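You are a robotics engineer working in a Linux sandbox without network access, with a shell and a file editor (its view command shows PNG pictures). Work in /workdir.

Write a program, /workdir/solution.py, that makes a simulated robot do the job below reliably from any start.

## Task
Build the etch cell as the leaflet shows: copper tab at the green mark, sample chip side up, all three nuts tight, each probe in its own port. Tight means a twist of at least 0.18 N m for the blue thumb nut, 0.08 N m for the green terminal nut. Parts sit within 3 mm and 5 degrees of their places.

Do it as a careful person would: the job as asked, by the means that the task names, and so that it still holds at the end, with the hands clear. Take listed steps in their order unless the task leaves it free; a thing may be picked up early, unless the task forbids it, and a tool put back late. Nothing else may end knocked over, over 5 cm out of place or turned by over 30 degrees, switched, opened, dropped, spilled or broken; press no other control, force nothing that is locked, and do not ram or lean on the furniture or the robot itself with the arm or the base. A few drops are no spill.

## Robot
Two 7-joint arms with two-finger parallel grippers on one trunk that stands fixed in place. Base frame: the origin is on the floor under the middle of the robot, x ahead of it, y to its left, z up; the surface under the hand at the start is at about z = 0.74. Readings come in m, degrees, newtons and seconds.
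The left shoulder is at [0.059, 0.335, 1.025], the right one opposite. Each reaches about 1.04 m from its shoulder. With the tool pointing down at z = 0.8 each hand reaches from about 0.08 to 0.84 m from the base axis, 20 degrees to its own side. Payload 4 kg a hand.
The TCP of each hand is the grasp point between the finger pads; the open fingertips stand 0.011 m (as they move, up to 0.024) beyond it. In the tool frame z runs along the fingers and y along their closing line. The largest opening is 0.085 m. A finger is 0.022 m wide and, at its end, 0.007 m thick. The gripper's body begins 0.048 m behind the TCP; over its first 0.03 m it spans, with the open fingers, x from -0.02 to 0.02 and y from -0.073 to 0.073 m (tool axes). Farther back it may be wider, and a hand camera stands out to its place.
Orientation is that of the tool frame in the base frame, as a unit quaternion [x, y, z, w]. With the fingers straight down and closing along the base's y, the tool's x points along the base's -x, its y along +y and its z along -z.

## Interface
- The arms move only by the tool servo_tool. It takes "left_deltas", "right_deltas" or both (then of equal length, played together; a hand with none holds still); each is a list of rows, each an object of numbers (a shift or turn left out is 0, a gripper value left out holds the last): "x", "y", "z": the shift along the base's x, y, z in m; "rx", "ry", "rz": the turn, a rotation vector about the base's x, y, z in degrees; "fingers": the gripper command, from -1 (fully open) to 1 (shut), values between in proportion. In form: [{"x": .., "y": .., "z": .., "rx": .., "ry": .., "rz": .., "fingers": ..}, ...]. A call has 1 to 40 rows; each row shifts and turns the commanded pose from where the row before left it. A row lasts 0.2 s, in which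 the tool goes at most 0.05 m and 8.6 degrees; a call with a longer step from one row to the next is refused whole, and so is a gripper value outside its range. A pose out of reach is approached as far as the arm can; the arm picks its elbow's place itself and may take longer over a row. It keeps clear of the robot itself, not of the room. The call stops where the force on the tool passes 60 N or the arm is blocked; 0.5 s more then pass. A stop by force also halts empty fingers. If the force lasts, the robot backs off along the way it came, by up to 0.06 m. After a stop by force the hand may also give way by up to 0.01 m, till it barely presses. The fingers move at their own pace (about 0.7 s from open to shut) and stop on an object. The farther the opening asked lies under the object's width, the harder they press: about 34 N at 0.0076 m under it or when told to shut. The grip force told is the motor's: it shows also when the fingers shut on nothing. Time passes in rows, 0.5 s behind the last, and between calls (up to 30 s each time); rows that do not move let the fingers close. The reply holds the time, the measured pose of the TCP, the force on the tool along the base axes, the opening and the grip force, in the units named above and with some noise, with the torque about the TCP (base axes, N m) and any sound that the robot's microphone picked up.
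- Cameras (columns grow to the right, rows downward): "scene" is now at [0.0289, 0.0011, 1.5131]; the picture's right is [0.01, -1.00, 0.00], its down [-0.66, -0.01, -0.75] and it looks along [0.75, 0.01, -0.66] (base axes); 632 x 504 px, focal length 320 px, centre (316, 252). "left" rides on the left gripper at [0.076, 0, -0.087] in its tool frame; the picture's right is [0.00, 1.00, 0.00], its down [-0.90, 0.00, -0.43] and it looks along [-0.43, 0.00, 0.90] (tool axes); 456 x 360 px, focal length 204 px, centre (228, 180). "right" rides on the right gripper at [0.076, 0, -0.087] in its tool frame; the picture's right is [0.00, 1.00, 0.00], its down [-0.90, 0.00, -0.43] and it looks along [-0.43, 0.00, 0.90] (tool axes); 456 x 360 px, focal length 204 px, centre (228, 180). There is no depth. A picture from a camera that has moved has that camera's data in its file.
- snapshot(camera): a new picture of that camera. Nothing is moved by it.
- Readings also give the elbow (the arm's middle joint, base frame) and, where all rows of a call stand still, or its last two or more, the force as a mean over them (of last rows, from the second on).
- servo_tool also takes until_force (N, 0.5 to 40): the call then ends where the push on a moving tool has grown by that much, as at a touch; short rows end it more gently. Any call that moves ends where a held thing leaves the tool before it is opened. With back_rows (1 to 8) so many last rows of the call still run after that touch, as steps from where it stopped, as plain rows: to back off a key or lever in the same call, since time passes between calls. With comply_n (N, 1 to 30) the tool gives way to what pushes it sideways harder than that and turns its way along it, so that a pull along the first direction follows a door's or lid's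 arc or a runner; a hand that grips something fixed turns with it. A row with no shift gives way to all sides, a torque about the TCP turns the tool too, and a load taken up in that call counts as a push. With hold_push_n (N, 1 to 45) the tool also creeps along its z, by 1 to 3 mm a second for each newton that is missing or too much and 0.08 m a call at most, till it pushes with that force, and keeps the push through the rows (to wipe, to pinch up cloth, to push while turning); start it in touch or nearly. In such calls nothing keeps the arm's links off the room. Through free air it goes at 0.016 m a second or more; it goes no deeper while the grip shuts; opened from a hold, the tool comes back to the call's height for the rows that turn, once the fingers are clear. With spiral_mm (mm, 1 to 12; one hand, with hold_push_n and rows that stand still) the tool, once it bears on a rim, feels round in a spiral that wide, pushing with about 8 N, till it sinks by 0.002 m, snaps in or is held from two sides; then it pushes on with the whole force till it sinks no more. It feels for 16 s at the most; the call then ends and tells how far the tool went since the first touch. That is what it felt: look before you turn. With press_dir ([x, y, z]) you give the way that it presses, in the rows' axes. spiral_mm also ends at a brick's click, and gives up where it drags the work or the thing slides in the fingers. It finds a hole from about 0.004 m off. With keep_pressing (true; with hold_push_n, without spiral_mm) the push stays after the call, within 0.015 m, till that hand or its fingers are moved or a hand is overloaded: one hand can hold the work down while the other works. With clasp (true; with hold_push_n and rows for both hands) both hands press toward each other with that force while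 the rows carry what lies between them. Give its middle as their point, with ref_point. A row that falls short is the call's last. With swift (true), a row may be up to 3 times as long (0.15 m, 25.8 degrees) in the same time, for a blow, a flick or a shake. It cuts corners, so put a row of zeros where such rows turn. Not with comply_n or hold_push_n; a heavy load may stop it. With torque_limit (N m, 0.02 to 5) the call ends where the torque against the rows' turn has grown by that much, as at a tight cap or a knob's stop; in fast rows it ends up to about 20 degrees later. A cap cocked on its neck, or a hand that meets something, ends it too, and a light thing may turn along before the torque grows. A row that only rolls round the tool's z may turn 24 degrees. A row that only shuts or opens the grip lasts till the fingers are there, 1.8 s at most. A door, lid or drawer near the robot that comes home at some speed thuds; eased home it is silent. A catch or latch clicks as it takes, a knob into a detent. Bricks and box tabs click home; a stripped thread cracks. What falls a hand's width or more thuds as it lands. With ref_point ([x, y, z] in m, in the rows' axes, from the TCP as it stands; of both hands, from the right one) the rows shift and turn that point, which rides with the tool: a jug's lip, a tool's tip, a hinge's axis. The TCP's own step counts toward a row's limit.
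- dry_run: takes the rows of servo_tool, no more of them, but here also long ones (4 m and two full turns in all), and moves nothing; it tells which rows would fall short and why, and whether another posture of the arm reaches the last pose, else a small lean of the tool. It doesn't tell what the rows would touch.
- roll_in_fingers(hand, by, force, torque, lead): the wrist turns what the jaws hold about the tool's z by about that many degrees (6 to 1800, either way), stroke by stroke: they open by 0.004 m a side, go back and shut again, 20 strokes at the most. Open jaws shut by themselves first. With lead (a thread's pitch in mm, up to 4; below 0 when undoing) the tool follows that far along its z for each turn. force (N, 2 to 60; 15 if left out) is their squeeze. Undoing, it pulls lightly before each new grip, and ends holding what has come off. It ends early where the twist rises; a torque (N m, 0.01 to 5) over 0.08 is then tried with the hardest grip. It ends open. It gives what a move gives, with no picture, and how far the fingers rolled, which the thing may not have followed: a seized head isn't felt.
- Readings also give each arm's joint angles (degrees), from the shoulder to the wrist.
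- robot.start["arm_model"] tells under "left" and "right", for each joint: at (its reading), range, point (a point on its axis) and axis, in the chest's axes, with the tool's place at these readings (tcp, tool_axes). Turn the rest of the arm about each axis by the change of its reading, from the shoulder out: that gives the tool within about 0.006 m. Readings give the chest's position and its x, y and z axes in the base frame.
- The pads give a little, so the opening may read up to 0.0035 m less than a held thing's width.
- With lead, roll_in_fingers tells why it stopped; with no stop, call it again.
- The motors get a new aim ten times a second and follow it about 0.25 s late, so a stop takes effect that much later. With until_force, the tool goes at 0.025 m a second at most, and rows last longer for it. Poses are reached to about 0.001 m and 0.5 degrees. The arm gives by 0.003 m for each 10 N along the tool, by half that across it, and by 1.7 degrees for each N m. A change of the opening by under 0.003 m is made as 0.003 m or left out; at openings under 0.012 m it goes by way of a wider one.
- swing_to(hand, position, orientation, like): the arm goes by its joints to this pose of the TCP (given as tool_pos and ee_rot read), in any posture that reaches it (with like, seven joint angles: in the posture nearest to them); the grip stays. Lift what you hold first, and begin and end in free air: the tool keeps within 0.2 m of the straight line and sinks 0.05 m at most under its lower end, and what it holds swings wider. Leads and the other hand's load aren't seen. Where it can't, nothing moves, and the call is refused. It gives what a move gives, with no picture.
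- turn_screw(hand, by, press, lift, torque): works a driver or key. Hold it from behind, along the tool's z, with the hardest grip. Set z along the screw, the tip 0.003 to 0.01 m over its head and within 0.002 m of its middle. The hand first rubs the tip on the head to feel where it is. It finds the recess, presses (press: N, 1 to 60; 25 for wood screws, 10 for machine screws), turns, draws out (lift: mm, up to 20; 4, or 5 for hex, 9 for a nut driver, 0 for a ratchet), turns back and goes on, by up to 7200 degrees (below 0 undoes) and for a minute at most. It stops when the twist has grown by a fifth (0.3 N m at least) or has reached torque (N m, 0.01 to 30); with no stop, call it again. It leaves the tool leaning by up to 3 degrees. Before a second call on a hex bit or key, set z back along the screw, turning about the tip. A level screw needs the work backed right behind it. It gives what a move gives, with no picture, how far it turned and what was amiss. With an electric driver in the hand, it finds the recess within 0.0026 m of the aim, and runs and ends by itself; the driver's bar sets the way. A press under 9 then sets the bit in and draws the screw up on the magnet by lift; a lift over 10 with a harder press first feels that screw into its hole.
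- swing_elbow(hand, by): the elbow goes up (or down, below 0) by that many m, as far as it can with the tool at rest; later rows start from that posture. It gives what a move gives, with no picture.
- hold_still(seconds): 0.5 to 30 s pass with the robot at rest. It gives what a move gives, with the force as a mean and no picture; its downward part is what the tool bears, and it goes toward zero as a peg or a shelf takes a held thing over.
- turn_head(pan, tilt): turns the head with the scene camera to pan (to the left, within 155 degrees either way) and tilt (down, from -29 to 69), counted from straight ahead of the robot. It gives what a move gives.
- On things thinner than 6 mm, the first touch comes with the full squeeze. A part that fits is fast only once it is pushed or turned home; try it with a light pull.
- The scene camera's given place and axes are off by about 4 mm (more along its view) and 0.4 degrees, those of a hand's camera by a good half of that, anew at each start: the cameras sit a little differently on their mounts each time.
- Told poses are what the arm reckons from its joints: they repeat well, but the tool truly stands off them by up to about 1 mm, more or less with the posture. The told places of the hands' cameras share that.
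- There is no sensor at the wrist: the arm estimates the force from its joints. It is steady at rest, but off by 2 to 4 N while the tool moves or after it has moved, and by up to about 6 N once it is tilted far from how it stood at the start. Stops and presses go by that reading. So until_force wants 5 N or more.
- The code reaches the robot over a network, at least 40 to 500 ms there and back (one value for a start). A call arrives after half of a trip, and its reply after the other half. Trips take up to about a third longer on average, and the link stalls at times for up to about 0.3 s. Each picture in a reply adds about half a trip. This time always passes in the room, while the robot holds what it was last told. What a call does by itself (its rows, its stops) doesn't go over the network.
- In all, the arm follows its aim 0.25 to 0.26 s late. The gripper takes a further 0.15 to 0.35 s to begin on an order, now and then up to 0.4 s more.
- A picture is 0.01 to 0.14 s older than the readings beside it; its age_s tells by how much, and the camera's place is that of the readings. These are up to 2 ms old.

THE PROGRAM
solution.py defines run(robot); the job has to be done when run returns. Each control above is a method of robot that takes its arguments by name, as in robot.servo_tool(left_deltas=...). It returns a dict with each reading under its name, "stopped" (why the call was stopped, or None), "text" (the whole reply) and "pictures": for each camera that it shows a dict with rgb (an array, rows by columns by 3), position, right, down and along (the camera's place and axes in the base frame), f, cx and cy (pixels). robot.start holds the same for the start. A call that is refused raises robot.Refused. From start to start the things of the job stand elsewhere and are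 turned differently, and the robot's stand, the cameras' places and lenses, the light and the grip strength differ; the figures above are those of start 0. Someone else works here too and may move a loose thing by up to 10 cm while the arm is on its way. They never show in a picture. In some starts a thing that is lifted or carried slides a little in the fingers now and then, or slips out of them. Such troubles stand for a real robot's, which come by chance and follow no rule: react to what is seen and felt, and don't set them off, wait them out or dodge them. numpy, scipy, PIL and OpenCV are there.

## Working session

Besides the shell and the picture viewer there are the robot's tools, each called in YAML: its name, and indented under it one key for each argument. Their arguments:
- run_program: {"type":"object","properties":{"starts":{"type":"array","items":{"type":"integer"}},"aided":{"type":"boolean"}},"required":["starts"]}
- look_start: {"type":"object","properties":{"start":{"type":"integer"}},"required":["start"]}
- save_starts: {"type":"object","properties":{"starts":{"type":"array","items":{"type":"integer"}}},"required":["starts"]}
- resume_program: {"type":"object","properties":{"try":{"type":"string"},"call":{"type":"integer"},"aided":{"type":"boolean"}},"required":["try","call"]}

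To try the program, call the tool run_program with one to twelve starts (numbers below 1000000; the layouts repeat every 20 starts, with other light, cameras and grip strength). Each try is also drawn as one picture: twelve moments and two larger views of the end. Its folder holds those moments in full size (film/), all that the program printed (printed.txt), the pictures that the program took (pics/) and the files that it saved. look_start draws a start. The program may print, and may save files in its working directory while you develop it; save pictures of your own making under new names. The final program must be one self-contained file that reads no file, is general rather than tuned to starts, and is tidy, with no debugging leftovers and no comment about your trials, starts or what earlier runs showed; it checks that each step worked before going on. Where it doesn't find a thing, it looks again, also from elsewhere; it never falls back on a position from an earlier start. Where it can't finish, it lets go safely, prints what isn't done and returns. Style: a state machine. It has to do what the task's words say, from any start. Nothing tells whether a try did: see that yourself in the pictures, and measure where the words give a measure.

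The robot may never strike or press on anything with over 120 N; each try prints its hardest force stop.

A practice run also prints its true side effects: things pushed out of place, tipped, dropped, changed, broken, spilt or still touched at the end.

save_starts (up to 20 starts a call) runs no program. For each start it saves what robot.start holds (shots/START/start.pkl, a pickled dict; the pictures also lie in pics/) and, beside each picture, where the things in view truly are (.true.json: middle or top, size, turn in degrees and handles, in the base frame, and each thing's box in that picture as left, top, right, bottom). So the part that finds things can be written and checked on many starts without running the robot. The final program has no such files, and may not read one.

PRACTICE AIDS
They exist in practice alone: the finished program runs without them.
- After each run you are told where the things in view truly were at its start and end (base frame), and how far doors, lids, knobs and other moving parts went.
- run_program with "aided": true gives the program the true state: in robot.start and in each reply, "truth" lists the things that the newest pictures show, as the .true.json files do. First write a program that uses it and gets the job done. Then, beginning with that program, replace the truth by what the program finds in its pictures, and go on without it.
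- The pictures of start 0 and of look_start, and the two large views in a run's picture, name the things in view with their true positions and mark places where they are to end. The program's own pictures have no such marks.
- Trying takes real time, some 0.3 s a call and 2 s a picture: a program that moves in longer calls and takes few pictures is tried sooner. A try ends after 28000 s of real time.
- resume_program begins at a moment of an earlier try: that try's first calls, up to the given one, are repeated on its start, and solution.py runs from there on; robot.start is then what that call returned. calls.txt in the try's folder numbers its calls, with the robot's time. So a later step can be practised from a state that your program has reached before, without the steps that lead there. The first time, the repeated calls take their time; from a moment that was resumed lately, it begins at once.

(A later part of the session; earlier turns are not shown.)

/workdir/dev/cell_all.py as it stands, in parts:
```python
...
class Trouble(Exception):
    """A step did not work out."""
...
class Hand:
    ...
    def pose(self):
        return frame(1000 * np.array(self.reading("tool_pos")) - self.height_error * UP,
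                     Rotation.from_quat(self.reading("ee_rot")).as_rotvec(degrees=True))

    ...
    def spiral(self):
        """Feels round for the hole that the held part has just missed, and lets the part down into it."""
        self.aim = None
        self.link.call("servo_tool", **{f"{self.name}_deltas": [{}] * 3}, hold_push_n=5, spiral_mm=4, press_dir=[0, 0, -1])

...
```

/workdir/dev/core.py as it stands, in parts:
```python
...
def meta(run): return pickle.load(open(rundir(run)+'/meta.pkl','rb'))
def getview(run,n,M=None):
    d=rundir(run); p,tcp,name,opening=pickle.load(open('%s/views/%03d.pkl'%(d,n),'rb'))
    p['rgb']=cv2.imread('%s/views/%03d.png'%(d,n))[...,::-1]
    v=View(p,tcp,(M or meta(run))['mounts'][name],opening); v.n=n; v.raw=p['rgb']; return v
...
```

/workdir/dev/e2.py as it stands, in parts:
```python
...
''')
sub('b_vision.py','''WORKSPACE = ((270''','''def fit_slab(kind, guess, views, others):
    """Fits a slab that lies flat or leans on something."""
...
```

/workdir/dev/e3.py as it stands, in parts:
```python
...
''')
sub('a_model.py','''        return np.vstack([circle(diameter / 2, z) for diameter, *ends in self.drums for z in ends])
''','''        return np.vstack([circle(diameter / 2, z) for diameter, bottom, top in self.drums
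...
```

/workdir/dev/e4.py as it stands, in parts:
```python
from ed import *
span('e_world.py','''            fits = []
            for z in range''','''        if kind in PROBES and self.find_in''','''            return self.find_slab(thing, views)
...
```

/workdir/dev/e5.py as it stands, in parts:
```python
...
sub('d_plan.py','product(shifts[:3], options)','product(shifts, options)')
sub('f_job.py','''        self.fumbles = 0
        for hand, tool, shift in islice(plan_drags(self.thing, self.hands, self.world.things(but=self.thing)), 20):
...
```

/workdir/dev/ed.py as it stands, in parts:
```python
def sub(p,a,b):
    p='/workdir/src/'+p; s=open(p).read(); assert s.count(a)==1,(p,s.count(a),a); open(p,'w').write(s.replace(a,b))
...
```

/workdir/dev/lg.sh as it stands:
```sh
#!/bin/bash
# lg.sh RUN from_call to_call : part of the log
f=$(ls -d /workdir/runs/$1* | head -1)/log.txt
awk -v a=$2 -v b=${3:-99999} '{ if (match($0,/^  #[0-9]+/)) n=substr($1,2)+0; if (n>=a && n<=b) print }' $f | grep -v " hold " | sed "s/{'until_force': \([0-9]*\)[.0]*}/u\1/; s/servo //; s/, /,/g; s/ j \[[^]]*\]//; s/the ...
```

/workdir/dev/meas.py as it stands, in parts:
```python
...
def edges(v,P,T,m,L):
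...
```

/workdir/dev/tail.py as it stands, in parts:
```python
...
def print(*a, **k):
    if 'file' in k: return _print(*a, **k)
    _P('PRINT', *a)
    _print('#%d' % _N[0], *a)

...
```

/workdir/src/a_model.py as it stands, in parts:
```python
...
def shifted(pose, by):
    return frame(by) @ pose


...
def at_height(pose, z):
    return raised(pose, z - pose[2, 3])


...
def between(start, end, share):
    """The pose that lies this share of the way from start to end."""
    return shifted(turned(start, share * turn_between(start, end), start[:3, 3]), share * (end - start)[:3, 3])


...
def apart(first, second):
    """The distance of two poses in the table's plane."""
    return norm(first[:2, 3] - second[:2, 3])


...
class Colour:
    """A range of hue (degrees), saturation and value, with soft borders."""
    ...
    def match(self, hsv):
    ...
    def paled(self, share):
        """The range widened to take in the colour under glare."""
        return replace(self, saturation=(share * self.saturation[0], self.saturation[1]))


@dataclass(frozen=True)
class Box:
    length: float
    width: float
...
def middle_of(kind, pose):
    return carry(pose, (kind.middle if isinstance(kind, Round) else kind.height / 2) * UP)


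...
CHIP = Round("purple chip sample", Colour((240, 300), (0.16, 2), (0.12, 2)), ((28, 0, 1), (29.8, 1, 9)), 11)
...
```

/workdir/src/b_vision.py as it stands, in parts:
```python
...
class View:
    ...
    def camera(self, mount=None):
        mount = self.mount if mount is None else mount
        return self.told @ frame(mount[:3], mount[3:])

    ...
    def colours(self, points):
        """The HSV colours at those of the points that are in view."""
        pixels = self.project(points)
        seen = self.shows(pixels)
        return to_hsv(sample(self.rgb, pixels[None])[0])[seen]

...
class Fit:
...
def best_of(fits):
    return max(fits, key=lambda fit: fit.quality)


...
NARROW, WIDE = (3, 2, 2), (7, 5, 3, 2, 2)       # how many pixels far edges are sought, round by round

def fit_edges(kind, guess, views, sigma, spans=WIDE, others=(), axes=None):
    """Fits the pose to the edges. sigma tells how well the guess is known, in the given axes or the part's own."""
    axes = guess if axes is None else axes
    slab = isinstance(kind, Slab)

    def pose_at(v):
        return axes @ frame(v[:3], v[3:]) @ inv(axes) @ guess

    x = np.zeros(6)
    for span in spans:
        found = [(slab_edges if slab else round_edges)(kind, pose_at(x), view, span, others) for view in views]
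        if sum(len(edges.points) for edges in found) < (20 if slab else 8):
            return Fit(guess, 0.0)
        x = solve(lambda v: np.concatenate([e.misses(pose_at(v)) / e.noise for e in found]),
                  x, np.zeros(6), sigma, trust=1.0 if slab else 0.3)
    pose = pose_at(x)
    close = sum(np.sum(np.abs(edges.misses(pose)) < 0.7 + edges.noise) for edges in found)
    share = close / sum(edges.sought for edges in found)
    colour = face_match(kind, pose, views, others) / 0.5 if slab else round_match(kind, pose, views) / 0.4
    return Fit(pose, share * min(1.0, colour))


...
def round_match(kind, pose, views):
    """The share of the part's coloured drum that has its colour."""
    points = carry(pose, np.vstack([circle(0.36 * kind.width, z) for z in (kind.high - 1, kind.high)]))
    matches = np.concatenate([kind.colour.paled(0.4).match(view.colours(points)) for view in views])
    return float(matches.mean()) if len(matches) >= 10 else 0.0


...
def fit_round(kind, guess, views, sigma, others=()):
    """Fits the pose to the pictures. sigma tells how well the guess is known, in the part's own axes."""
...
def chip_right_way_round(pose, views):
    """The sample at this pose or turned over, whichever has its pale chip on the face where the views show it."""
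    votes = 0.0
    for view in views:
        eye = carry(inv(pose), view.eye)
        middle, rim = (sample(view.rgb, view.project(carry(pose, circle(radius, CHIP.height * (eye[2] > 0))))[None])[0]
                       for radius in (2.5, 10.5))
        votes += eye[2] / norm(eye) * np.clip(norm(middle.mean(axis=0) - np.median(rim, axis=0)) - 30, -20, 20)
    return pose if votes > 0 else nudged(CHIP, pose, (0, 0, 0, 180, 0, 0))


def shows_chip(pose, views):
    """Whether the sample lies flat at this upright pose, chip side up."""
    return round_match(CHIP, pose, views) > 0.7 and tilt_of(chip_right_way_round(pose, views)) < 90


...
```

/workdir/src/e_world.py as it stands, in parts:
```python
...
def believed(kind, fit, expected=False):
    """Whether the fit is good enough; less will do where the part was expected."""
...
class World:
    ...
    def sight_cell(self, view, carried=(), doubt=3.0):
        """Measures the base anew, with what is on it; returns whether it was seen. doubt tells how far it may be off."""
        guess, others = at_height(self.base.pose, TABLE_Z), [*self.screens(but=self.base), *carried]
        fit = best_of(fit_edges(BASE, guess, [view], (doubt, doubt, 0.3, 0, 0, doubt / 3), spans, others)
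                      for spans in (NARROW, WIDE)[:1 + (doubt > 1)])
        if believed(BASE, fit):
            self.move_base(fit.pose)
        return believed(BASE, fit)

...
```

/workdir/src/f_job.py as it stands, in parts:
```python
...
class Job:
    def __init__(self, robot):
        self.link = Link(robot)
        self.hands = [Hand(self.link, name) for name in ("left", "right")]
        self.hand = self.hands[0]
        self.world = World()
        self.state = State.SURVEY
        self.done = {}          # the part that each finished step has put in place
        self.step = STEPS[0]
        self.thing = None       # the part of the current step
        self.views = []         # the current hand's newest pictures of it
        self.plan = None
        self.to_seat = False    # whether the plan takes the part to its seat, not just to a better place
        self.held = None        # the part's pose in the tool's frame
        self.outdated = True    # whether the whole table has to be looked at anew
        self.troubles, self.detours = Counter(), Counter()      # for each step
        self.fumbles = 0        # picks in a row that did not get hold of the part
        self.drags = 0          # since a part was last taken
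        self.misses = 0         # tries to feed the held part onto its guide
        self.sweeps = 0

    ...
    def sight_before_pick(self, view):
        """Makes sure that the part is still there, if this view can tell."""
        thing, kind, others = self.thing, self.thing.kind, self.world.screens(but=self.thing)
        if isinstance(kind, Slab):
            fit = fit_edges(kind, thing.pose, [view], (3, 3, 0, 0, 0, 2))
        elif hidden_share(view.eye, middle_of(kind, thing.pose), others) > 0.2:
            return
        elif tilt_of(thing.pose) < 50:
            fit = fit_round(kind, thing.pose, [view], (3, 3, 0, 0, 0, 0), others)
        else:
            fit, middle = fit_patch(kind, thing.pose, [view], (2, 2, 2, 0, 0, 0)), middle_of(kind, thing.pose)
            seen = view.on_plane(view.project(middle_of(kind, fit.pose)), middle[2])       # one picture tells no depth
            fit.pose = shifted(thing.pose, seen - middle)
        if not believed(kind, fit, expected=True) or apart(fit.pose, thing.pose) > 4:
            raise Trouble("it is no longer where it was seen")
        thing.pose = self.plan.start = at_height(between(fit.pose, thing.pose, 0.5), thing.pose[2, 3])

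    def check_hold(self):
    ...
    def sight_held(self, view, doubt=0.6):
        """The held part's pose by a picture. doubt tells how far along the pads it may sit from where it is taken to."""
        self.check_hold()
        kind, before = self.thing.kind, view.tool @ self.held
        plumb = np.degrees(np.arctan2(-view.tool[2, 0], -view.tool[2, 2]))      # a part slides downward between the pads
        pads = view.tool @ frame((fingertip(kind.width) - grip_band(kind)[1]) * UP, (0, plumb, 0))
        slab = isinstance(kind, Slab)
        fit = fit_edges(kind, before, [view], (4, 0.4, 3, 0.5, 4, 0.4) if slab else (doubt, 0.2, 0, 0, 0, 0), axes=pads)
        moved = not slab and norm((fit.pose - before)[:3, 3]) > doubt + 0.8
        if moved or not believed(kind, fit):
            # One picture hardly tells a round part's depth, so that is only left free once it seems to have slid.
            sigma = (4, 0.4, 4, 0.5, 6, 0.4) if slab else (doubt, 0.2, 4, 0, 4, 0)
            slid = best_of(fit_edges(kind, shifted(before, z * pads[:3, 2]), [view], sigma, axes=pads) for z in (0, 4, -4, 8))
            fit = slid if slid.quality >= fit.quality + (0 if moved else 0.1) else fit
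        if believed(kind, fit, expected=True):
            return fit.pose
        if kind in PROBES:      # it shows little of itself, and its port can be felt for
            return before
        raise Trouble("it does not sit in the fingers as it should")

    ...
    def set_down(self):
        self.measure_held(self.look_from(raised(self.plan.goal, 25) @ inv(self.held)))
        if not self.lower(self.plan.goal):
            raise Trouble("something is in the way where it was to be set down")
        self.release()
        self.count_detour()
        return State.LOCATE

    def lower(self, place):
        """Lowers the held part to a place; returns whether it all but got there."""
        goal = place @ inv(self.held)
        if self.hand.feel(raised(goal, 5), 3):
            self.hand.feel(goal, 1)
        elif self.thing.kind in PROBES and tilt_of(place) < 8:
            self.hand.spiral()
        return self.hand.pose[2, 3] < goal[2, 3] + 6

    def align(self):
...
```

View /workdir/pics/a.png

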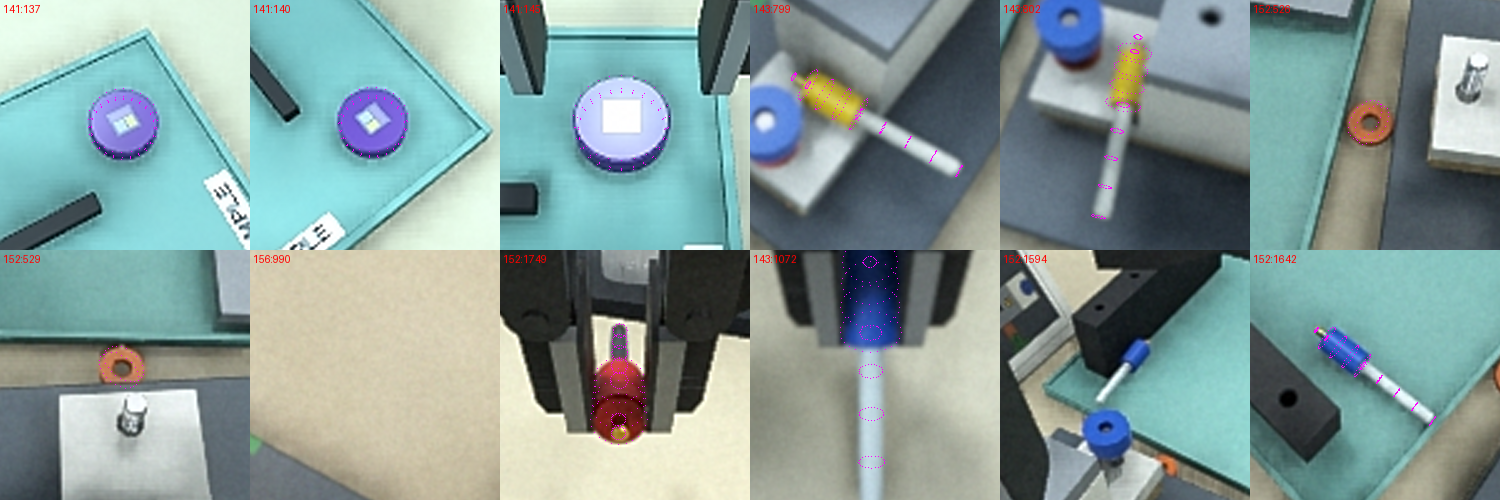

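```bash
cd /workdir/dev; cat > e6.py <<'E'
from ed import *
sub('a_model.py','''        return replace(self, saturation=(share * self.saturation[0], self.saturation[1]))
''','''        return replace(self, saturation=(share * self.saturation[0], self.saturation[1]))

    def bleached(self):
        """What is left of the colour where glare all but blinds the camera."""
        return Colour((self.hue[0] - 20, self.hue[1] + 20), (0.05, 2), (0.92, 2))
''')
sub('b_vision.py','''    matches = np.concatenate([kind.colour.paled(0.4).match(view.colours(points)) for view in views])
    return float(matches.mean()) if len(matches) >= 10 else 0.0
''','''    hsv = np.vstack([np.zeros((0, 3)), *(view.colours(points) for view in views)])
    matches = np.maximum(kind.colour.paled(0.4).match(hsv), kind.colour.bleached().match(hsv))
    return float(matches.mean()) if len(matches) >= 10 else 0.0
''')
sub('b_vision.py','''def fit_edges(kind, guess, views, sigma, spans=WIDE, others=(), axes=None):
    """Fits the pose to the edges. sigma tells how well the guess is known, in the given axes or the part's own."""
''','''def fit_edges(kind, guess, views, sigma, spans=WIDE, others=(), axes=None, known=False):
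    """Fits the pose to the edges. sigma tells how well the guess is known, in the given axes or the part's own.

    Unless it is known what part this is, its colour has to suit too.
    """
''')
sub('b_vision.py','''    return Fit(pose, share * min(1.0, colour))''','''    return Fit(pose, share * (1.0 if known else min(1.0, colour)))''')
sub('b_vision.py','round_match(CHIP, pose, views) > 0.7 and','max(round_match(CHIP, pose, [view]) for view in views) > 0.75 and')
sub('b_vision.py','- 30, -20, 20)','- 30, -10, 20)')
sub('e_world.py','doubt / 3), spans, others)','doubt / 3), spans, others, known=True)')
sub('f_job.py','''        fit = fit_edges(kind, before, [view], (4, 0.4, 3, 0.5, 4, 0.4) if slab else (doubt, 0.2, 0, 0, 0, 0), axes=pads)
''','''        sigma = (4, 0.4, 3, 0.5, 4, 0.4) if slab else (doubt, 0.2, 0, 0, 0, 0)
        fit = fit_edges(kind, before, [view], sigma, axes=pads, known=True)
''')
sub('f_job.py','''            slid = best_of(fit_edges(kind, shifted(before, z * pads[:3, 2]), [view], sigma, axes=pads) for z in (0, 4, -4, 8))
''','''            slid = best_of(fit_edges(kind, shifted(before, z * pads[:3, 2]), [view], sigma, axes=pads, known=True)
                           for z in (0, 4, -4, 8))
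''')
sub('f_job.py','''        if not believed(kind, fit, expected=True) or apart(fit.pose, thing.pose) > 4:
            raise Trouble("it is no longer where it was seen")
        thing.pose = self.plan.start = at_height(between(fit.pose, thing.pose, 0.5), thing.pose[2, 3])
''','''        if believed(kind, fit, expected=True) and apart(fit.pose, thing.pose) < 4:
            thing.pose = self.plan.start = at_height(between(fit.pose, thing.pose, 0.5), thing.pose[2, 3])
        elif self.doubted is None or norm(self.doubted - middle_of(kind, thing.pose)) > 3:
            # If it is then found at the same place again, it is this view that fails.
            self.doubted = middle_of(kind, thing.pose)
            raise Trouble("it is no longer where it was seen")
''')
sub('f_job.py','''        self.outdated = True    # whether''','''        self.doubted = None     # where a part last seemed to be gone as the hand came to take it
        self.outdated = True    # whether''')
sub('f_job.py','''        if not self.lower(self.plan.goal):
            raise Trouble("something is in the way where it was to be set down")
''','''        self.lower(self.plan.goal)
''')
sub('f_job.py','''        """Lowers the held part to a place; returns whether it all but got there."""''','''        """Lowers the held part to a place, or till it touches."""''')
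sub('f_job.py','''            self.hand.spiral()
        return self.hand.pose[2, 3] < goal[2, 3] + 6
''','''            self.hand.spiral()
''')
E
python3 e6.py; cat > t40.py <<'E'
from core import *
M=meta('026_start141'); f=[f for f in M['fits'] if 145 in f[2]][0]; v=getview('026_start141',145,M)
print(fit_round(CHIP,f[3],[v],(3,3,0,0,0,0)).quality, round_match(CHIP,f[3],[v]))
M=meta('024_start128'); f=[f for f in M['fits'] if f[1]=='chip in its window'][0]
print([round_match(CHIP,f[3],[getview('024_start128',n,M)]) for n in f[2]])
E
python3 t40.py; grep -A3 "any orange" ../runs/026_start152/log.txt | grep any | sed -n 8,16p | cut -c1-120; ./lg.sh 026_start152 1835 1880 200 | grep -v "edge base\|grey lid\|hold \[\|dry" | cut -c1-150 | sed 's/ gf [0-9]* j \[[^]]*\]//' | head -40
```

```text
0.9493650712910009 0.906525452931722
[0.375, 0.5417834621771979]
    any orange ring [373, 376] q0.74 [627.0 -31.1 755.2 y-89.6 t26.7] d(4.69 0.03 2.72 | 25.5 15.3 -89.4)
    any orange ring [373, 376] q0.72 [609.3 -58.4 788.6 y90.9 t20.8] d(-2.15 -2.53 1.11 | -23.2 -1.8 91.7)
    any orange ring [376, 373] q0.42 [534.9 -144.8 760.2 y-67.1 t81.9] d(-11.67 4.61 -27.33 | 29.0 78.8 -38.8)
    any orange ring [376, 373] q0.56 [527.5 -151.8 773.2 y-179.7 t25.5] d(3.38 2.50 -14.33 | -37.7 11.6 174.3)
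    any orange ring [373, 376] q0.55 [615.6 -91.5 842.5 y3.8 t20.6] d(0.91 1.42 -5.04 | -20.6 -1.3 3.6)
    any orange ring [373, 376] q-0.09 [569.5 -157.5 845.7 y-47.2 t97.7] d(1.97 -0.84 -1.83 | -105.4 48.1 91.9)
    any orange ring [376] q0.86 [524.5 -155.6 786.0 y-94.6 t110.9] d(7.91 12.22 -61.47 | -77.1 88.3 51.2)
    any orange ring [383, 380] q0.96 [531.1 -141.7 742.8 y-128.8 t63.6] d(6.18 11.61 -39.81 | 66.0 39.0 -109.7)
    any orange ring [383] q0.64 [622.5 -36.4 766.4 y-93.9 t87.7] d(-3.28 -5.78 13.93 | 73.3 63.7 -76.1)
  #1836 t3521 l n7 u7 pos [489.3,-0.4,771.3] F [-0.1,-0.3,0.3] open 14.0 gf 26 
  #1837 t3522 l n5 u7 pos [489.9,-0.1,767.5] F [-1.1,-0.5,2.8] open 14.0 gf 26 
  #1838 t3524 l n1  pos [490.0,-0.3,766.3] F [-1.6,-1.3,0.6] open 23.7 gf 0 
  #1839 t3525 l n3 u7 pos [490.1,-0.4,778.5] F [-2.3,0.3,-0.1] open 23.7 gf 0 
== LOCATE red probe call 1839 real 4291
  #1840 t3527 l n6  pos [489.9,-0.2,922.2] F [-1.1,-0.5,1.1] open 23.7 gf 0 
  #1841 t3531 swing l n0  pos [419.8,520.7,980.3] F [-1.4,-1.5,0.8] open 23.7 gf 0 
  #1842 t3532 r n1  pos [419.7,-519.2,979.7] F [-0.6,-0.1,-0.3] open 85.2 gf 0 
  #1843 t3537 r n19  pos [498.7,4.0,922.9] F [-0.3,-0.4,-0.9] open 85.2 gf 0 
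  #1846 t3542 r n17  pos [486.5,8.3,923.1] F [1.2,-1.2,0.3] open 85.2 gf 0 
    any red probe [1845,1848] q0.98 [464.4 -51.4 747.1 y75.0 t90.0] d(-25.62 -51.34 55.52 | -45.2 81.5 45.2)
== CHOOSE red probe call 1848 real 4306
== PICK red probe call 1849 real 4307
    plan right seat grip (-19.99 0.00 -67.32 | 0.0 65.0 0.0) take [500.0 5.7 767.0 y-122.0 t25.0] leave [649.0 -12.9 869.7 y-152.0 t65.0]
  #1850 t3546 r n1  pos [486.6,8.4,923.1] F [1.2,-1.0,0.3] open 24.1 gf 0 
  #1851 t3551 r n22  pos [500.0,5.1,798.6] F [1.8,1.2,-0.8] open 24.1 gf 0 
    patch red probe [1853] q0.97 [464.3 -51.2 746.8 y-32.0 t90.0] d(-0.21 -0.13 0.16 | 0.0 -0.0 -0.0)
  #1854 t3554 r n7 u7 pos [500.0,5.6,771.6] F [1.2,0.7,0.8] open 24.1 gf 0 
  #1855 t3556 r n4 u7 pos [500.2,6.2,767.4] F [0.3,1.0,0.5] open 24.1 gf 0 
  #1856 t3557 r n1  pos [500.2,6.1,767.3] F [0.4,0.7,0.4] open 13.7 gf 26 
  #1857 t3559 r n7  pos [500.2,6.2,822.9] F [0.0,1.2,-2.9] open 13.7 gf 26 
    edge red probe [1859] q1.00 [464.7 -51.5 802.3 y157.4 t90.0] d(0.00 -0.02 -0.17 | 0.0 -0.0 -0.0)
== ALIGN red probe call 1859 real 4322
  #1860 t3568 r n32  pos [648.5,-12.7,941.7] F [-1.8,-1.6,-0.6] open 13.7 gf 26 
    edge red probe [1862] q1.00 [667.2 -2.8 874.1 y-151.9 t0.4] d(-0.21 -0.02 -0.00 | -0.0 -0.0 -0.0)
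  #1863 t3571 r n6 u7 pos [648.6,-13.1,920.0] F [-2.4,-2.2,1.0] open 13.7 gf 26 
  #1866 t3573 r n1 u7 pos [648.5,-12.8,917.7] F [-2.0,-2.7,1.2] open 13.7 gf 26 
  #1869 t3575 r n1 u7 pos [648.5,-12.7,916.9] F [-2.0,-2.2,1.0] open 13.7 gf 26 
  #1872 t3577 r n1 u7 pos [648.7,-12.7,915.8] F [-1.5,-1.9,0.6] open 13.7 gf 26 
== INSERT red probe call 1874 real 4345
  #1875 t3581 r n8 u7 pos [648.8,-12.4,913.6] F [-2.2,-1.2,0.4] open 13.7 gf 26 STOP stopped in row 8 (right hand): force
  #1876 t3598 r n3 {'hold_push_n': 5,'spiral_mm': 4,'press_dir': [0,0,-1]} pos [648.8,-11.8,913.0] F [-2.6,-3.9,5.3] open 13.7 gf 25 
      the right tool went since the first touch: [-0.0002,0.0015,-0.0005]
  #1877 t3599 r n4 u25 pos [647.8,-10.4,920.6] F [-1.3,-2.1,-2.3] open 13.7 gf 26 
== ALIGN red probe call 1877 real 4486
  #1878 t3601 r n5  pos [649.0,-12.6,942.0] F [-2.5,0.2,-2.3] open 13.7 gf 26 
    edge red probe [1880] q1.00 [667.1 -2.9 874.1 y-151.7 t0.2] d(0.30 0.01 0.00 | 0.0 0.0 -0.0)
```

```bash
cd /workdir; ls; ls src dev runs | head -120; wc -l src/*.py; cat dev/build.sh
```

```text
dev
pics
runs
shots
solution.py
src
src_bak_021
src_bak_025
start0
dev:
build.sh
cal.pkl
cell_all.py
cfg.json
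cols.py
core.py
crop.py
crop2.py
drops.py
e6.py
ed.py
firstl.py
geo.py
geo2.py
grip.py
land.py
leaf.py
lg.sh
lib.py
meas.py
mock.py
mont.py
new_fit.py
p1.py
p2.py
p3.py
p4.py
p5.py
p6.py
p7.py
pads.py
refit.py
res.sh
scat.py
show.py
slides.py
t1.py
t10.py
t11.py
t12.py
t13.py
t14.py
t15.py
t16.py
t17.py
t18.py
t19.py
t2.py
t20.py
t21.py
t22.py
t23.py
t24.py
t25.py
t26.py
t27.py
t28.py
t29.py
t3.py
t30.py
t31.py
t32.py
t33.py
t4.py
t40.py
t5.py
t6.py
t7.py
t8.py
t9.py
tail.py
tsurv.py
zoom.py

runs:
002_start6
003_start0
004_start2
004_start7
005_start6
006_start0
007_start2
008_start2
009_start2
010_start2
011_start2
012_start2
013_start2
014_start2
015_start2
016_start2
017_start2
018_start20
018_start21
018_start22
018_start23
018_start25
018_start26
018_start35
018_start39
019_start101
019_start104
019_start105
019_start106
019_start108
019_start109
019_start110
019_start111
019_start112
019_start113
019_start114
019_start118
020_start101
020_start102
020_start104
020_start105
020_start106
020_start108
020_start110
   395 src/a_model.py
   652 src/b_vision.py
   208 src/c_arm.py
   206 src/d_plan.py
   224 src/e_world.py
   545 src/f_job.py
  2230 total
#!/bin/bash
# build.sh dev '{"stop":["NEXT_STEP",0]}' | build.sh final
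cd /workdir
if [ "$1" = dev ]; then cat src/*.py dev/tail.py > solution.py; echo "${2:-{\}}" > dev/cfg.json; else cat src/*.py > solution.py; fi
python3 -m py_compile solution.py && rm -rf __pycache__
```

```bash
cd /workdir; cat src/a_model.py
```

```text
"""Builds the etch cell that the leaflet shows, with two arms and their hand cameras.

Lengths are in millimetres and angles in degrees; poses are 4 x 4 matrices in the base frame.
A part's own frame lies in the middle of its underside, with x along its length and z up.
"""
import re
from collections import Counter
from dataclasses import dataclass, replace
from enum import Enum, auto
from functools import lru_cache
from itertools import islice, product

import cv2
import numpy as np
from numpy.linalg import inv, norm
from scipy.spatial.transform import Rotation


# ---------------------------------------------------------------------------------------------
# Poses
# ---------------------------------------------------------------------------------------------

UP = np.array([0.0, 0.0, 1.0])


def frame(shift=(0, 0, 0), turn=(0, 0, 0)):
    """The pose with this origin and rotation vector."""
    pose = np.eye(4)
    pose[:3, :3] = cv2.Rodrigues(np.radians(np.asarray(turn, float)))[0]
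    pose[:3, 3] = shift
    return pose


def level(position, yaw=0.0):
    return frame(position, (0, 0, yaw))


def shifted(pose, by):
    return frame(by) @ pose


def raised(pose, by):
    return shifted(pose, by * UP)


def at_height(pose, z):
    return raised(pose, z - pose[2, 3])


def turned(pose, turn, about):
    """The pose turned by a rotation vector of the base frame about a point."""
    return frame(about, turn) @ shifted(pose, -np.asarray(about, float))


def carry(pose, points):
    return np.asarray(points, float) @ pose[:3, :3].T + pose[:3, 3]


def turn_between(start, end):
    return Rotation.from_matrix(end[:3, :3] @ start[:3, :3].T).as_rotvec(degrees=True)


def between(start, end, share):
    """The pose that lies this share of the way from start to end."""
    return shifted(turned(start, share * turn_between(start, end), start[:3, 3]), share * (end - start)[:3, 3])


def turn_onto(start, end):
    """The smallest rotation vector that takes one direction into another."""
    axis = np.cross(start, end)
    if norm(axis) < 1e-9:
        return np.array([0.0 if np.dot(start, end) > 0 else 180.0, 0.0, 0.0])
    return axis / norm(axis) * np.degrees(np.arctan2(norm(axis), np.dot(start, end)))


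def bearing(vector):
    return np.degrees(np.arctan2(vector[1], vector[0]))


def heading(angle):
    return np.array([np.cos(np.radians(angle)), np.sin(np.radians(angle)), 0.0])


def yaw_of(pose):
    return bearing(pose[:3, 0])


def tilt_of(pose):
    return np.degrees(np.arccos(np.clip(pose[2, 2], -1, 1)))


def apart(first, second):
    """The distance of two poses in the table's plane."""
    return norm(first[:2, 3] - second[:2, 3])


def circle(radius, z, count=24):
    angles = np.linspace(0, 2 * np.pi, count, endpoint=False)
    return np.c_[radius * np.cos(angles), radius * np.sin(angles), np.full(count, z)]


# ---------------------------------------------------------------------------------------------
# The kit
# ---------------------------------------------------------------------------------------------

@dataclass(frozen=True)
class Colour:
    """A range of hue (degrees), saturation and value, with soft borders."""
    hue: tuple = (0, 360)
    saturation: tuple = (-1, 2)
    value: tuple = (-1, 2)

    def match(self, hsv):
        def within(x, limits, soft):
            return np.clip(0.5 + np.minimum(x - limits[0], limits[1] - x) / soft, 0, 1)

        match = within(hsv[..., 1], self.saturation, 0.06) * within(hsv[..., 2], self.value, 0.08)
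        half = (self.hue[1] - self.hue[0]) / 2
        if half < 180:
            off = (hsv[..., 0] - self.hue[0] - half + 180) % 360 - 180
            grey = within(hsv[..., 1], (-1, 0.1), 0.06) * (self.saturation[0] < 0)     # greys suit any hue
            match = match * np.maximum(within(off, (-half, half), 6), grey)
        return match

    def paled(self, share):
        """The range widened to take in the colour under glare."""
        return replace(self, saturation=(share * self.saturation[0], self.saturation[1]))

    def bleached(self):
        """What is left of the colour where glare all but blinds the camera."""
        return Colour((self.hue[0] - 20, self.hue[1] + 20), (0.05, 2), (0.92, 2))


@dataclass(frozen=True)
class Box:
    length: float
    width: float
    bottom: float
    top: float
    x: float = 0.0
    y: float = 0.0

    def corners(self):
        return np.array([(self.x + i * self.length / 2, self.y + j * self.width / 2, z)
                         for z in (self.bottom, self.top) for i, j in ((-1, -1), (1, -1), (1, 1), (-1, 1))])

    def outline(self, footed=True):
        return Outline([tuple(c[:2]) for c in self.corners()[[0, 1, 2, 3, 0]]], self.top, self.top - self.bottom, footed)


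@dataclass(frozen=True, eq=False)
class Outline:
    """The edge of a top face, with the face to its left and a wall of some depth under it."""
    path: list
    z: float
    depth: float
    footed: bool = True     # whether the wall's foot stands out against the background


@dataclass(frozen=True, eq=False)
class Slab:
    """A part made of boxes, known by the edges of its top faces. The fingers take it by boxes[0]."""
    name: str
    colour: Colour
    boxes: tuple
    outlines: tuple
    holes: tuple = ()           # x, radius, z and depth of each
    turns: tuple = (0, 180)     # the yaws at which it looks the same

    @property
    def width(self):
        return self.boxes[0].width

    @property
    def height(self):
        return max(box.top for box in self.boxes)

    @lru_cache(maxsize=None)
    def hull(self):
        return np.vstack([box.corners() for box in self.boxes])


@dataclass(frozen=True, eq=False)
class Round:
    """A turned part: a stack of drums. The fingers take it where it is widest."""
    name: str
    colour: Colour
    drums: tuple                # the diameter, bottom and top of each, from below
    bore: float = 0.0           # the diameter of what shows in the middle of its faces

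    @property
    def width(self):
        return max(drum[0] for drum in self.drums)

    @property
    def height(self):
        return self.drums[-1][2]

    @property
    def low(self):
        return min(bottom for diameter, bottom, _ in self.drums if diameter == self.width)

    @property
    def high(self):
        return max(top for diameter, _, top in self.drums if diameter == self.width)

    @property
    def middle(self):
        return (self.low + self.high) / 2

    @property
    def boxes(self):
        return tuple(Box(diameter, diameter, bottom, top) for diameter, bottom, top in self.drums)

    @lru_cache(maxsize=None)
    def hull(self):
        return np.vstack([circle(diameter / 2, z) for diameter, bottom, top in self.drums
                          for z in np.linspace(bottom, top, int((top - bottom) / 12) + 2)])

    def drums_toward(self, z):
        """The drums in the order in which they cover each other for an eye at this height."""
        return sorted(self.drums, key=lambda drum: -max(drum[1] - z, z - drum[2]))


def middle_of(kind, pose):
    return carry(pose, (kind.middle if isinstance(kind, Round) else kind.height / 2) * UP)


def underside(kind, pose):
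    return carry(pose, kind.hull())[:, 2].min()


TABLE_Z = 740.0
STUD_X, STUD_TOP = 86.0, 78.0               # in the base's frame
TERMINAL_Y, TERMINAL_TOP = -58.0, 19.0      # in the copper plate's frame
TRAY_FLOOR, RAIL_TOP = 8.0, 16.0
TIP_GAP = 0.7                               # between the fingertips and what a part lies on


def plate(name, colour, width, thickness, window):
    box = Box(196, width, 0, thickness)
    holes = tuple((x, r, thickness, thickness) for x, r in ((-STUD_X, 4.7), (STUD_X, 4.7), (0, window)))
    return Slab(name, colour, (box,), (box.outline(),), holes)


def tray(name, fittings):
    rims = [Box(4, 300, 0, 11, x=s * 118) for s in (-1, 1)] + [Box(240, 4, 0, 11, y=s * 148) for s in (-1, 1)]
    return Slab(name, Colour((155, 192), (0.15, 0.7), (0.2, 2)), (Box(240, 300, 0, TRAY_FLOOR), *rims, *fittings),
                (Box(240, 300, 0, 11).outline(),))


def probe(name, colour):
    return Round(name, colour, ((5, 0, 44), (14, 44, 68), (3.5, 68, 75)))


BASE = Slab("base", Colour((185, 240), (-1, 0.45), (0.15, 0.68)),
            (Box(230, 150, 0, 20), Box(8, 8, 20, STUD_TOP, x=-STUD_X), Box(8, 8, 20, STUD_TOP, x=STUD_X)),
            (Box(230, 150, 0, 20).outline(),))
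COPPER = Slab("copper plate", Colour((5, 40), (0.36, 2), (0.2, 2)),
              (Box(196, 36, 0, 5), Box(24, 48, 0, 5, y=-42), Box(6, 6, 5, TERMINAL_TOP, y=TERMINAL_Y)),
              (Outline([(-98, -18), (-12, -18), (-12, -66), (12, -66), (12, -18), (98, -18), (98, 18), (-98, 18),
                        (-98, -18)], 5, 5),),
              ((-STUD_X, 4.7, 5, 5), (STUD_X, 4.7, 5, 5)), turns=(0,))
BEIGE = plate("beige sample plate", Colour((30, 62), (0.16, 0.5), (0.4, 2)), 48, 10, 15.7)
SEAL = plate("black seal plate", Colour(saturation=(-1, 0.33), value=(-1, 0.40)), 44, 5, 10)
BODY = Slab("white cell body", Colour(saturation=(-1, 0.15), value=(0.55, 2)),
            (Box(100, 52, 12, 55), Box(196, 52, 0, 12)),
            (Box(100, 52, 12, 55).outline(footed=False),
             Outline([(-44.5, -20), (-44.5, 20), (44.5, 20), (44.5, -20), (-44.5, -20)], 55, 43, footed=False),
             Outline([(50, -26), (98, -26), (98, 26), (50, 26)], 12, 12),
             Outline([(-50, 26), (-98, 26), (-98, -26), (-50, -26)], 12, 12)),
            ((-STUD_X, 4.6, 12, 12), (STUD_X, 4.6, 12, 12)))
PORTS_X = (-34.5, -11.5, 11.5, 34.5)
LID = Slab("grey lid", Colour((170, 290), (-1, 0.24), (0.4, 0.95)),
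           (Box(100, 52, 6, 16), Box(87, 39, 0, 6)), (Box(100, 52, 6, 16).outline(),),
           tuple((x, 3.4, 16, 16) for x in PORTS_X))
RACK = Box(170, 26, TRAY_FLOOR, 54, y=122)
RACK_X = (-66, -22, 22, 66)
PLATE_TRAY = tray("plate tray", [Box(8, 230, TRAY_FLOOR, RAIL_TOP, x=s * 54, y=25) for s in (-1, 1)])
CELL_TRAY = tray("cell tray", [RACK])
# The leaflet leans back behind the trays; this is the space that the hands leave to it, in the cell tray's frame.
LEAFLET = Slab("leaflet", Colour(), tuple(Box(440, 200, 0, z + 15, x=-288, y=286 + 0.56 * z) for z in range(0, 270, 15)), ())

GREEN = Colour((100, 153), (0.3, 2), (0.12, 2))
BLUE = Colour((207, 236), (0.36, 2), (0.2, 2))
CHIP = Round("purple chip sample", Colour((240, 300), (0.16, 2), (0.12, 2)), ((28, 0, 1), (29.8, 1, 9)), 11)
FILLED_WINDOW = Round("chip in its window", CHIP.colour, ((31.4, 0, 10),))
RING = Round("orange ring", Colour((5, 35), (0.36, 2), (0.25, 2)), ((22, 0, 5),), 9.5)
THUMB_NUT = Round("blue thumb nut", BLUE, ((17, 0, 5), (26.5, 5, 16)), 8)
TERMINAL_NUT = Round("green terminal nut", GREEN, ((14, 0, 5), (21.5, 5, 16)), 6)
NUTS = (THUMB_NUT, TERMINAL_NUT)
RED_PROBE = probe("red probe", Colour((340, 372), (0.4, 2), (0.2, 2)))
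BLUE_PROBE = probe("blue probe", BLUE)
BLACK_PROBE = probe("black probe", Colour(saturation=(-1, 0.35), value=(-1, 0.42)))
YELLOW_PROBE = probe("yellow probe", Colour((40, 66), (0.48, 2), (0.3, 2)))
PROBES = (RED_PROBE, BLUE_PROBE, BLACK_PROBE, YELLOW_PROBE)     # from left to right, seen from the green mark


@dataclass(eq=False)
class Thing:
    kind: object
    pose: np.ndarray = None     # None while its place isn't known
    seated: bool = False        # whether it is on the cell, and goes where that goes


@dataclass(frozen=True)
class Thread:
    pitch: float
    length: float               # how far the nut has to be screwed down
    tight: float                # the twist in N m that counts as tight
    twist: float                # and the one to tighten it to


@dataclass(frozen=True, eq=False)
class Step:
    """One line of the leaflet: a kind of part and its seat in the frame of the part that guides it."""
    kind: object
    host: Slab
    seat: tuple
    entry: float                # how high over its seat the part first meets its guide
    play: float                 # how well it has to be lined up with it
    thread: Thread = None
    drop: float = 0.0           # how high over its seat the fingers have to let go
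    lowest_tips: float = TIP_GAP    # how far they have to stay over its underside


def on_studs(kind, x, z, play=1.1, thread=None):
    return Step(kind, BASE, (x, 0, z), STUD_TOP - z, play, thread)


STEPS = (
    on_studs(COPPER, 0, 21),
    on_studs(BEIGE, 0, 26),
    Step(CHIP, BEIGE, (0, 0, 0), 10, 0.5, drop=7, lowest_tips=3.8),
    on_studs(SEAL, 0, 36),
    on_studs(BODY, 0, 41),
    *(on_studs(RING, x, 53) for x in (-STUD_X, STUD_X)),
    *(on_studs(THUMB_NUT, x, 58, 0.7, Thread(1.25, 7.5, 0.18, 0.3)) for x in (-STUD_X, STUD_X)),
    Step(TERMINAL_NUT, COPPER, (0, TERMINAL_Y, 5), TERMINAL_TOP - 5, 0.7, Thread(1.0, 6, 0.08, 0.16)),
    Step(LID, BODY, (0, 0, 49), 6, 0.6, lowest_tips=7.5),
    *(Step(kind, LID, (x, 0, -28), 44, 0.5) for kind, x in zip(PROBES[::-1], PORTS_X[::-1])),
)


# ---------------------------------------------------------------------------------------------
# The hand
# ---------------------------------------------------------------------------------------------

WIDEST = 85.0
PAD_HALF = 11.0
DOWN = frame(turn=(0, 180, 0))
CAMERA_IN_TOOL = frame((76, 0, -87), (0, -25.5, 0)) @ level((0, 0, 0), 90)


def tool_pose(position, yaw, tilt=0.0):
    """Fingers down, turned about the vertical, then tilted about the closing line (camera side up)."""
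    return level(position, yaw) @ DOWN @ frame(turn=(0, tilt, 0))


def fingertip(opening):
    """How far the fingertips stand beyond the TCP; their links swing on an arc."""
    return np.sqrt(57.5 ** 2 - (opening / 2 - 5.5) ** 2) - 33.6


def finger_solids(opening):
    """Convex pieces of the fingers and their links, as (half width, profile in y and z)."""
    y, z = opening / 2, fingertip(opening)
    return [(PAD_HALF, [(y, z), (y + 7, z), (y + 8, z - 38), (y, z - 38)]),
            (8.0, [(y + 7, z - 4), (y + 12, z - 14), (y + 15, z - 40), (y + 7, z - 40)]),
            (19.5, [(y + 1, z - 42), (y + 9, z - 38), (y + 16, z - 46), (24, -85), (5, -78)]),
            (14.0, [(y + 12, z - 42), (y + 32, z - 48), (72, -85), (30, -100), (y + 12, z - 55)])]


def gripper_hulls(opening):
    """The corner points of each convex piece of the gripper that its camera can see."""
    hulls = [np.array([(x, side * y, z) for x in (-half, half) for y, z in profile])
             for half, profile in finger_solids(opening) for side in (-1, 1)]
    return hulls + [np.array(list(product((-20, 18), (-30, 30), (-52, -80))), float)]


@lru_cache(maxsize=None)
def hand_points(opening):
    """Points on the outside of the fingers, the palm, the camera and the wrist, and a margin for each."""
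    pieces = []
    for spacing, (half, profile) in zip((3.5, 8, 6, 8), finger_solids(opening)):
        xs = np.linspace(-half, half, int(2 * half / spacing) + 2)
        edge = np.vstack([np.linspace(start, end, int(norm(np.subtract(end, start)) / (1.6 * spacing)) + 2)[:-1]
                          for start, end in zip(profile, profile[1:] + profile[:1])])
        pieces.append([(x, side * y, z) for y, z in edge for x in xs for side in (-1, 1)])
    pieces += [list(product(np.linspace(-20, 20, 7), np.linspace(-30, 30, 9), (-48,))),
               list(product(np.linspace(45, 85, 5), np.linspace(-45, 45, 7), (-150,))),
               carry(CAMERA_IN_TOOL, list(product((-17, 0, 17), (-17, 0, 17), (-30, -15, 0)))),
               *(circle(radius, z, 20) for radius, z in ((36, -75), (40, -100), (47, -140), (47, -200), (50, -300)))]
    margins = [0, 0, 1, 1, 2] + [8] * (len(pieces) - 5)
    return np.vstack(pieces), np.repeat(margins, [len(piece) for piece in pieces]).astype(float)
```

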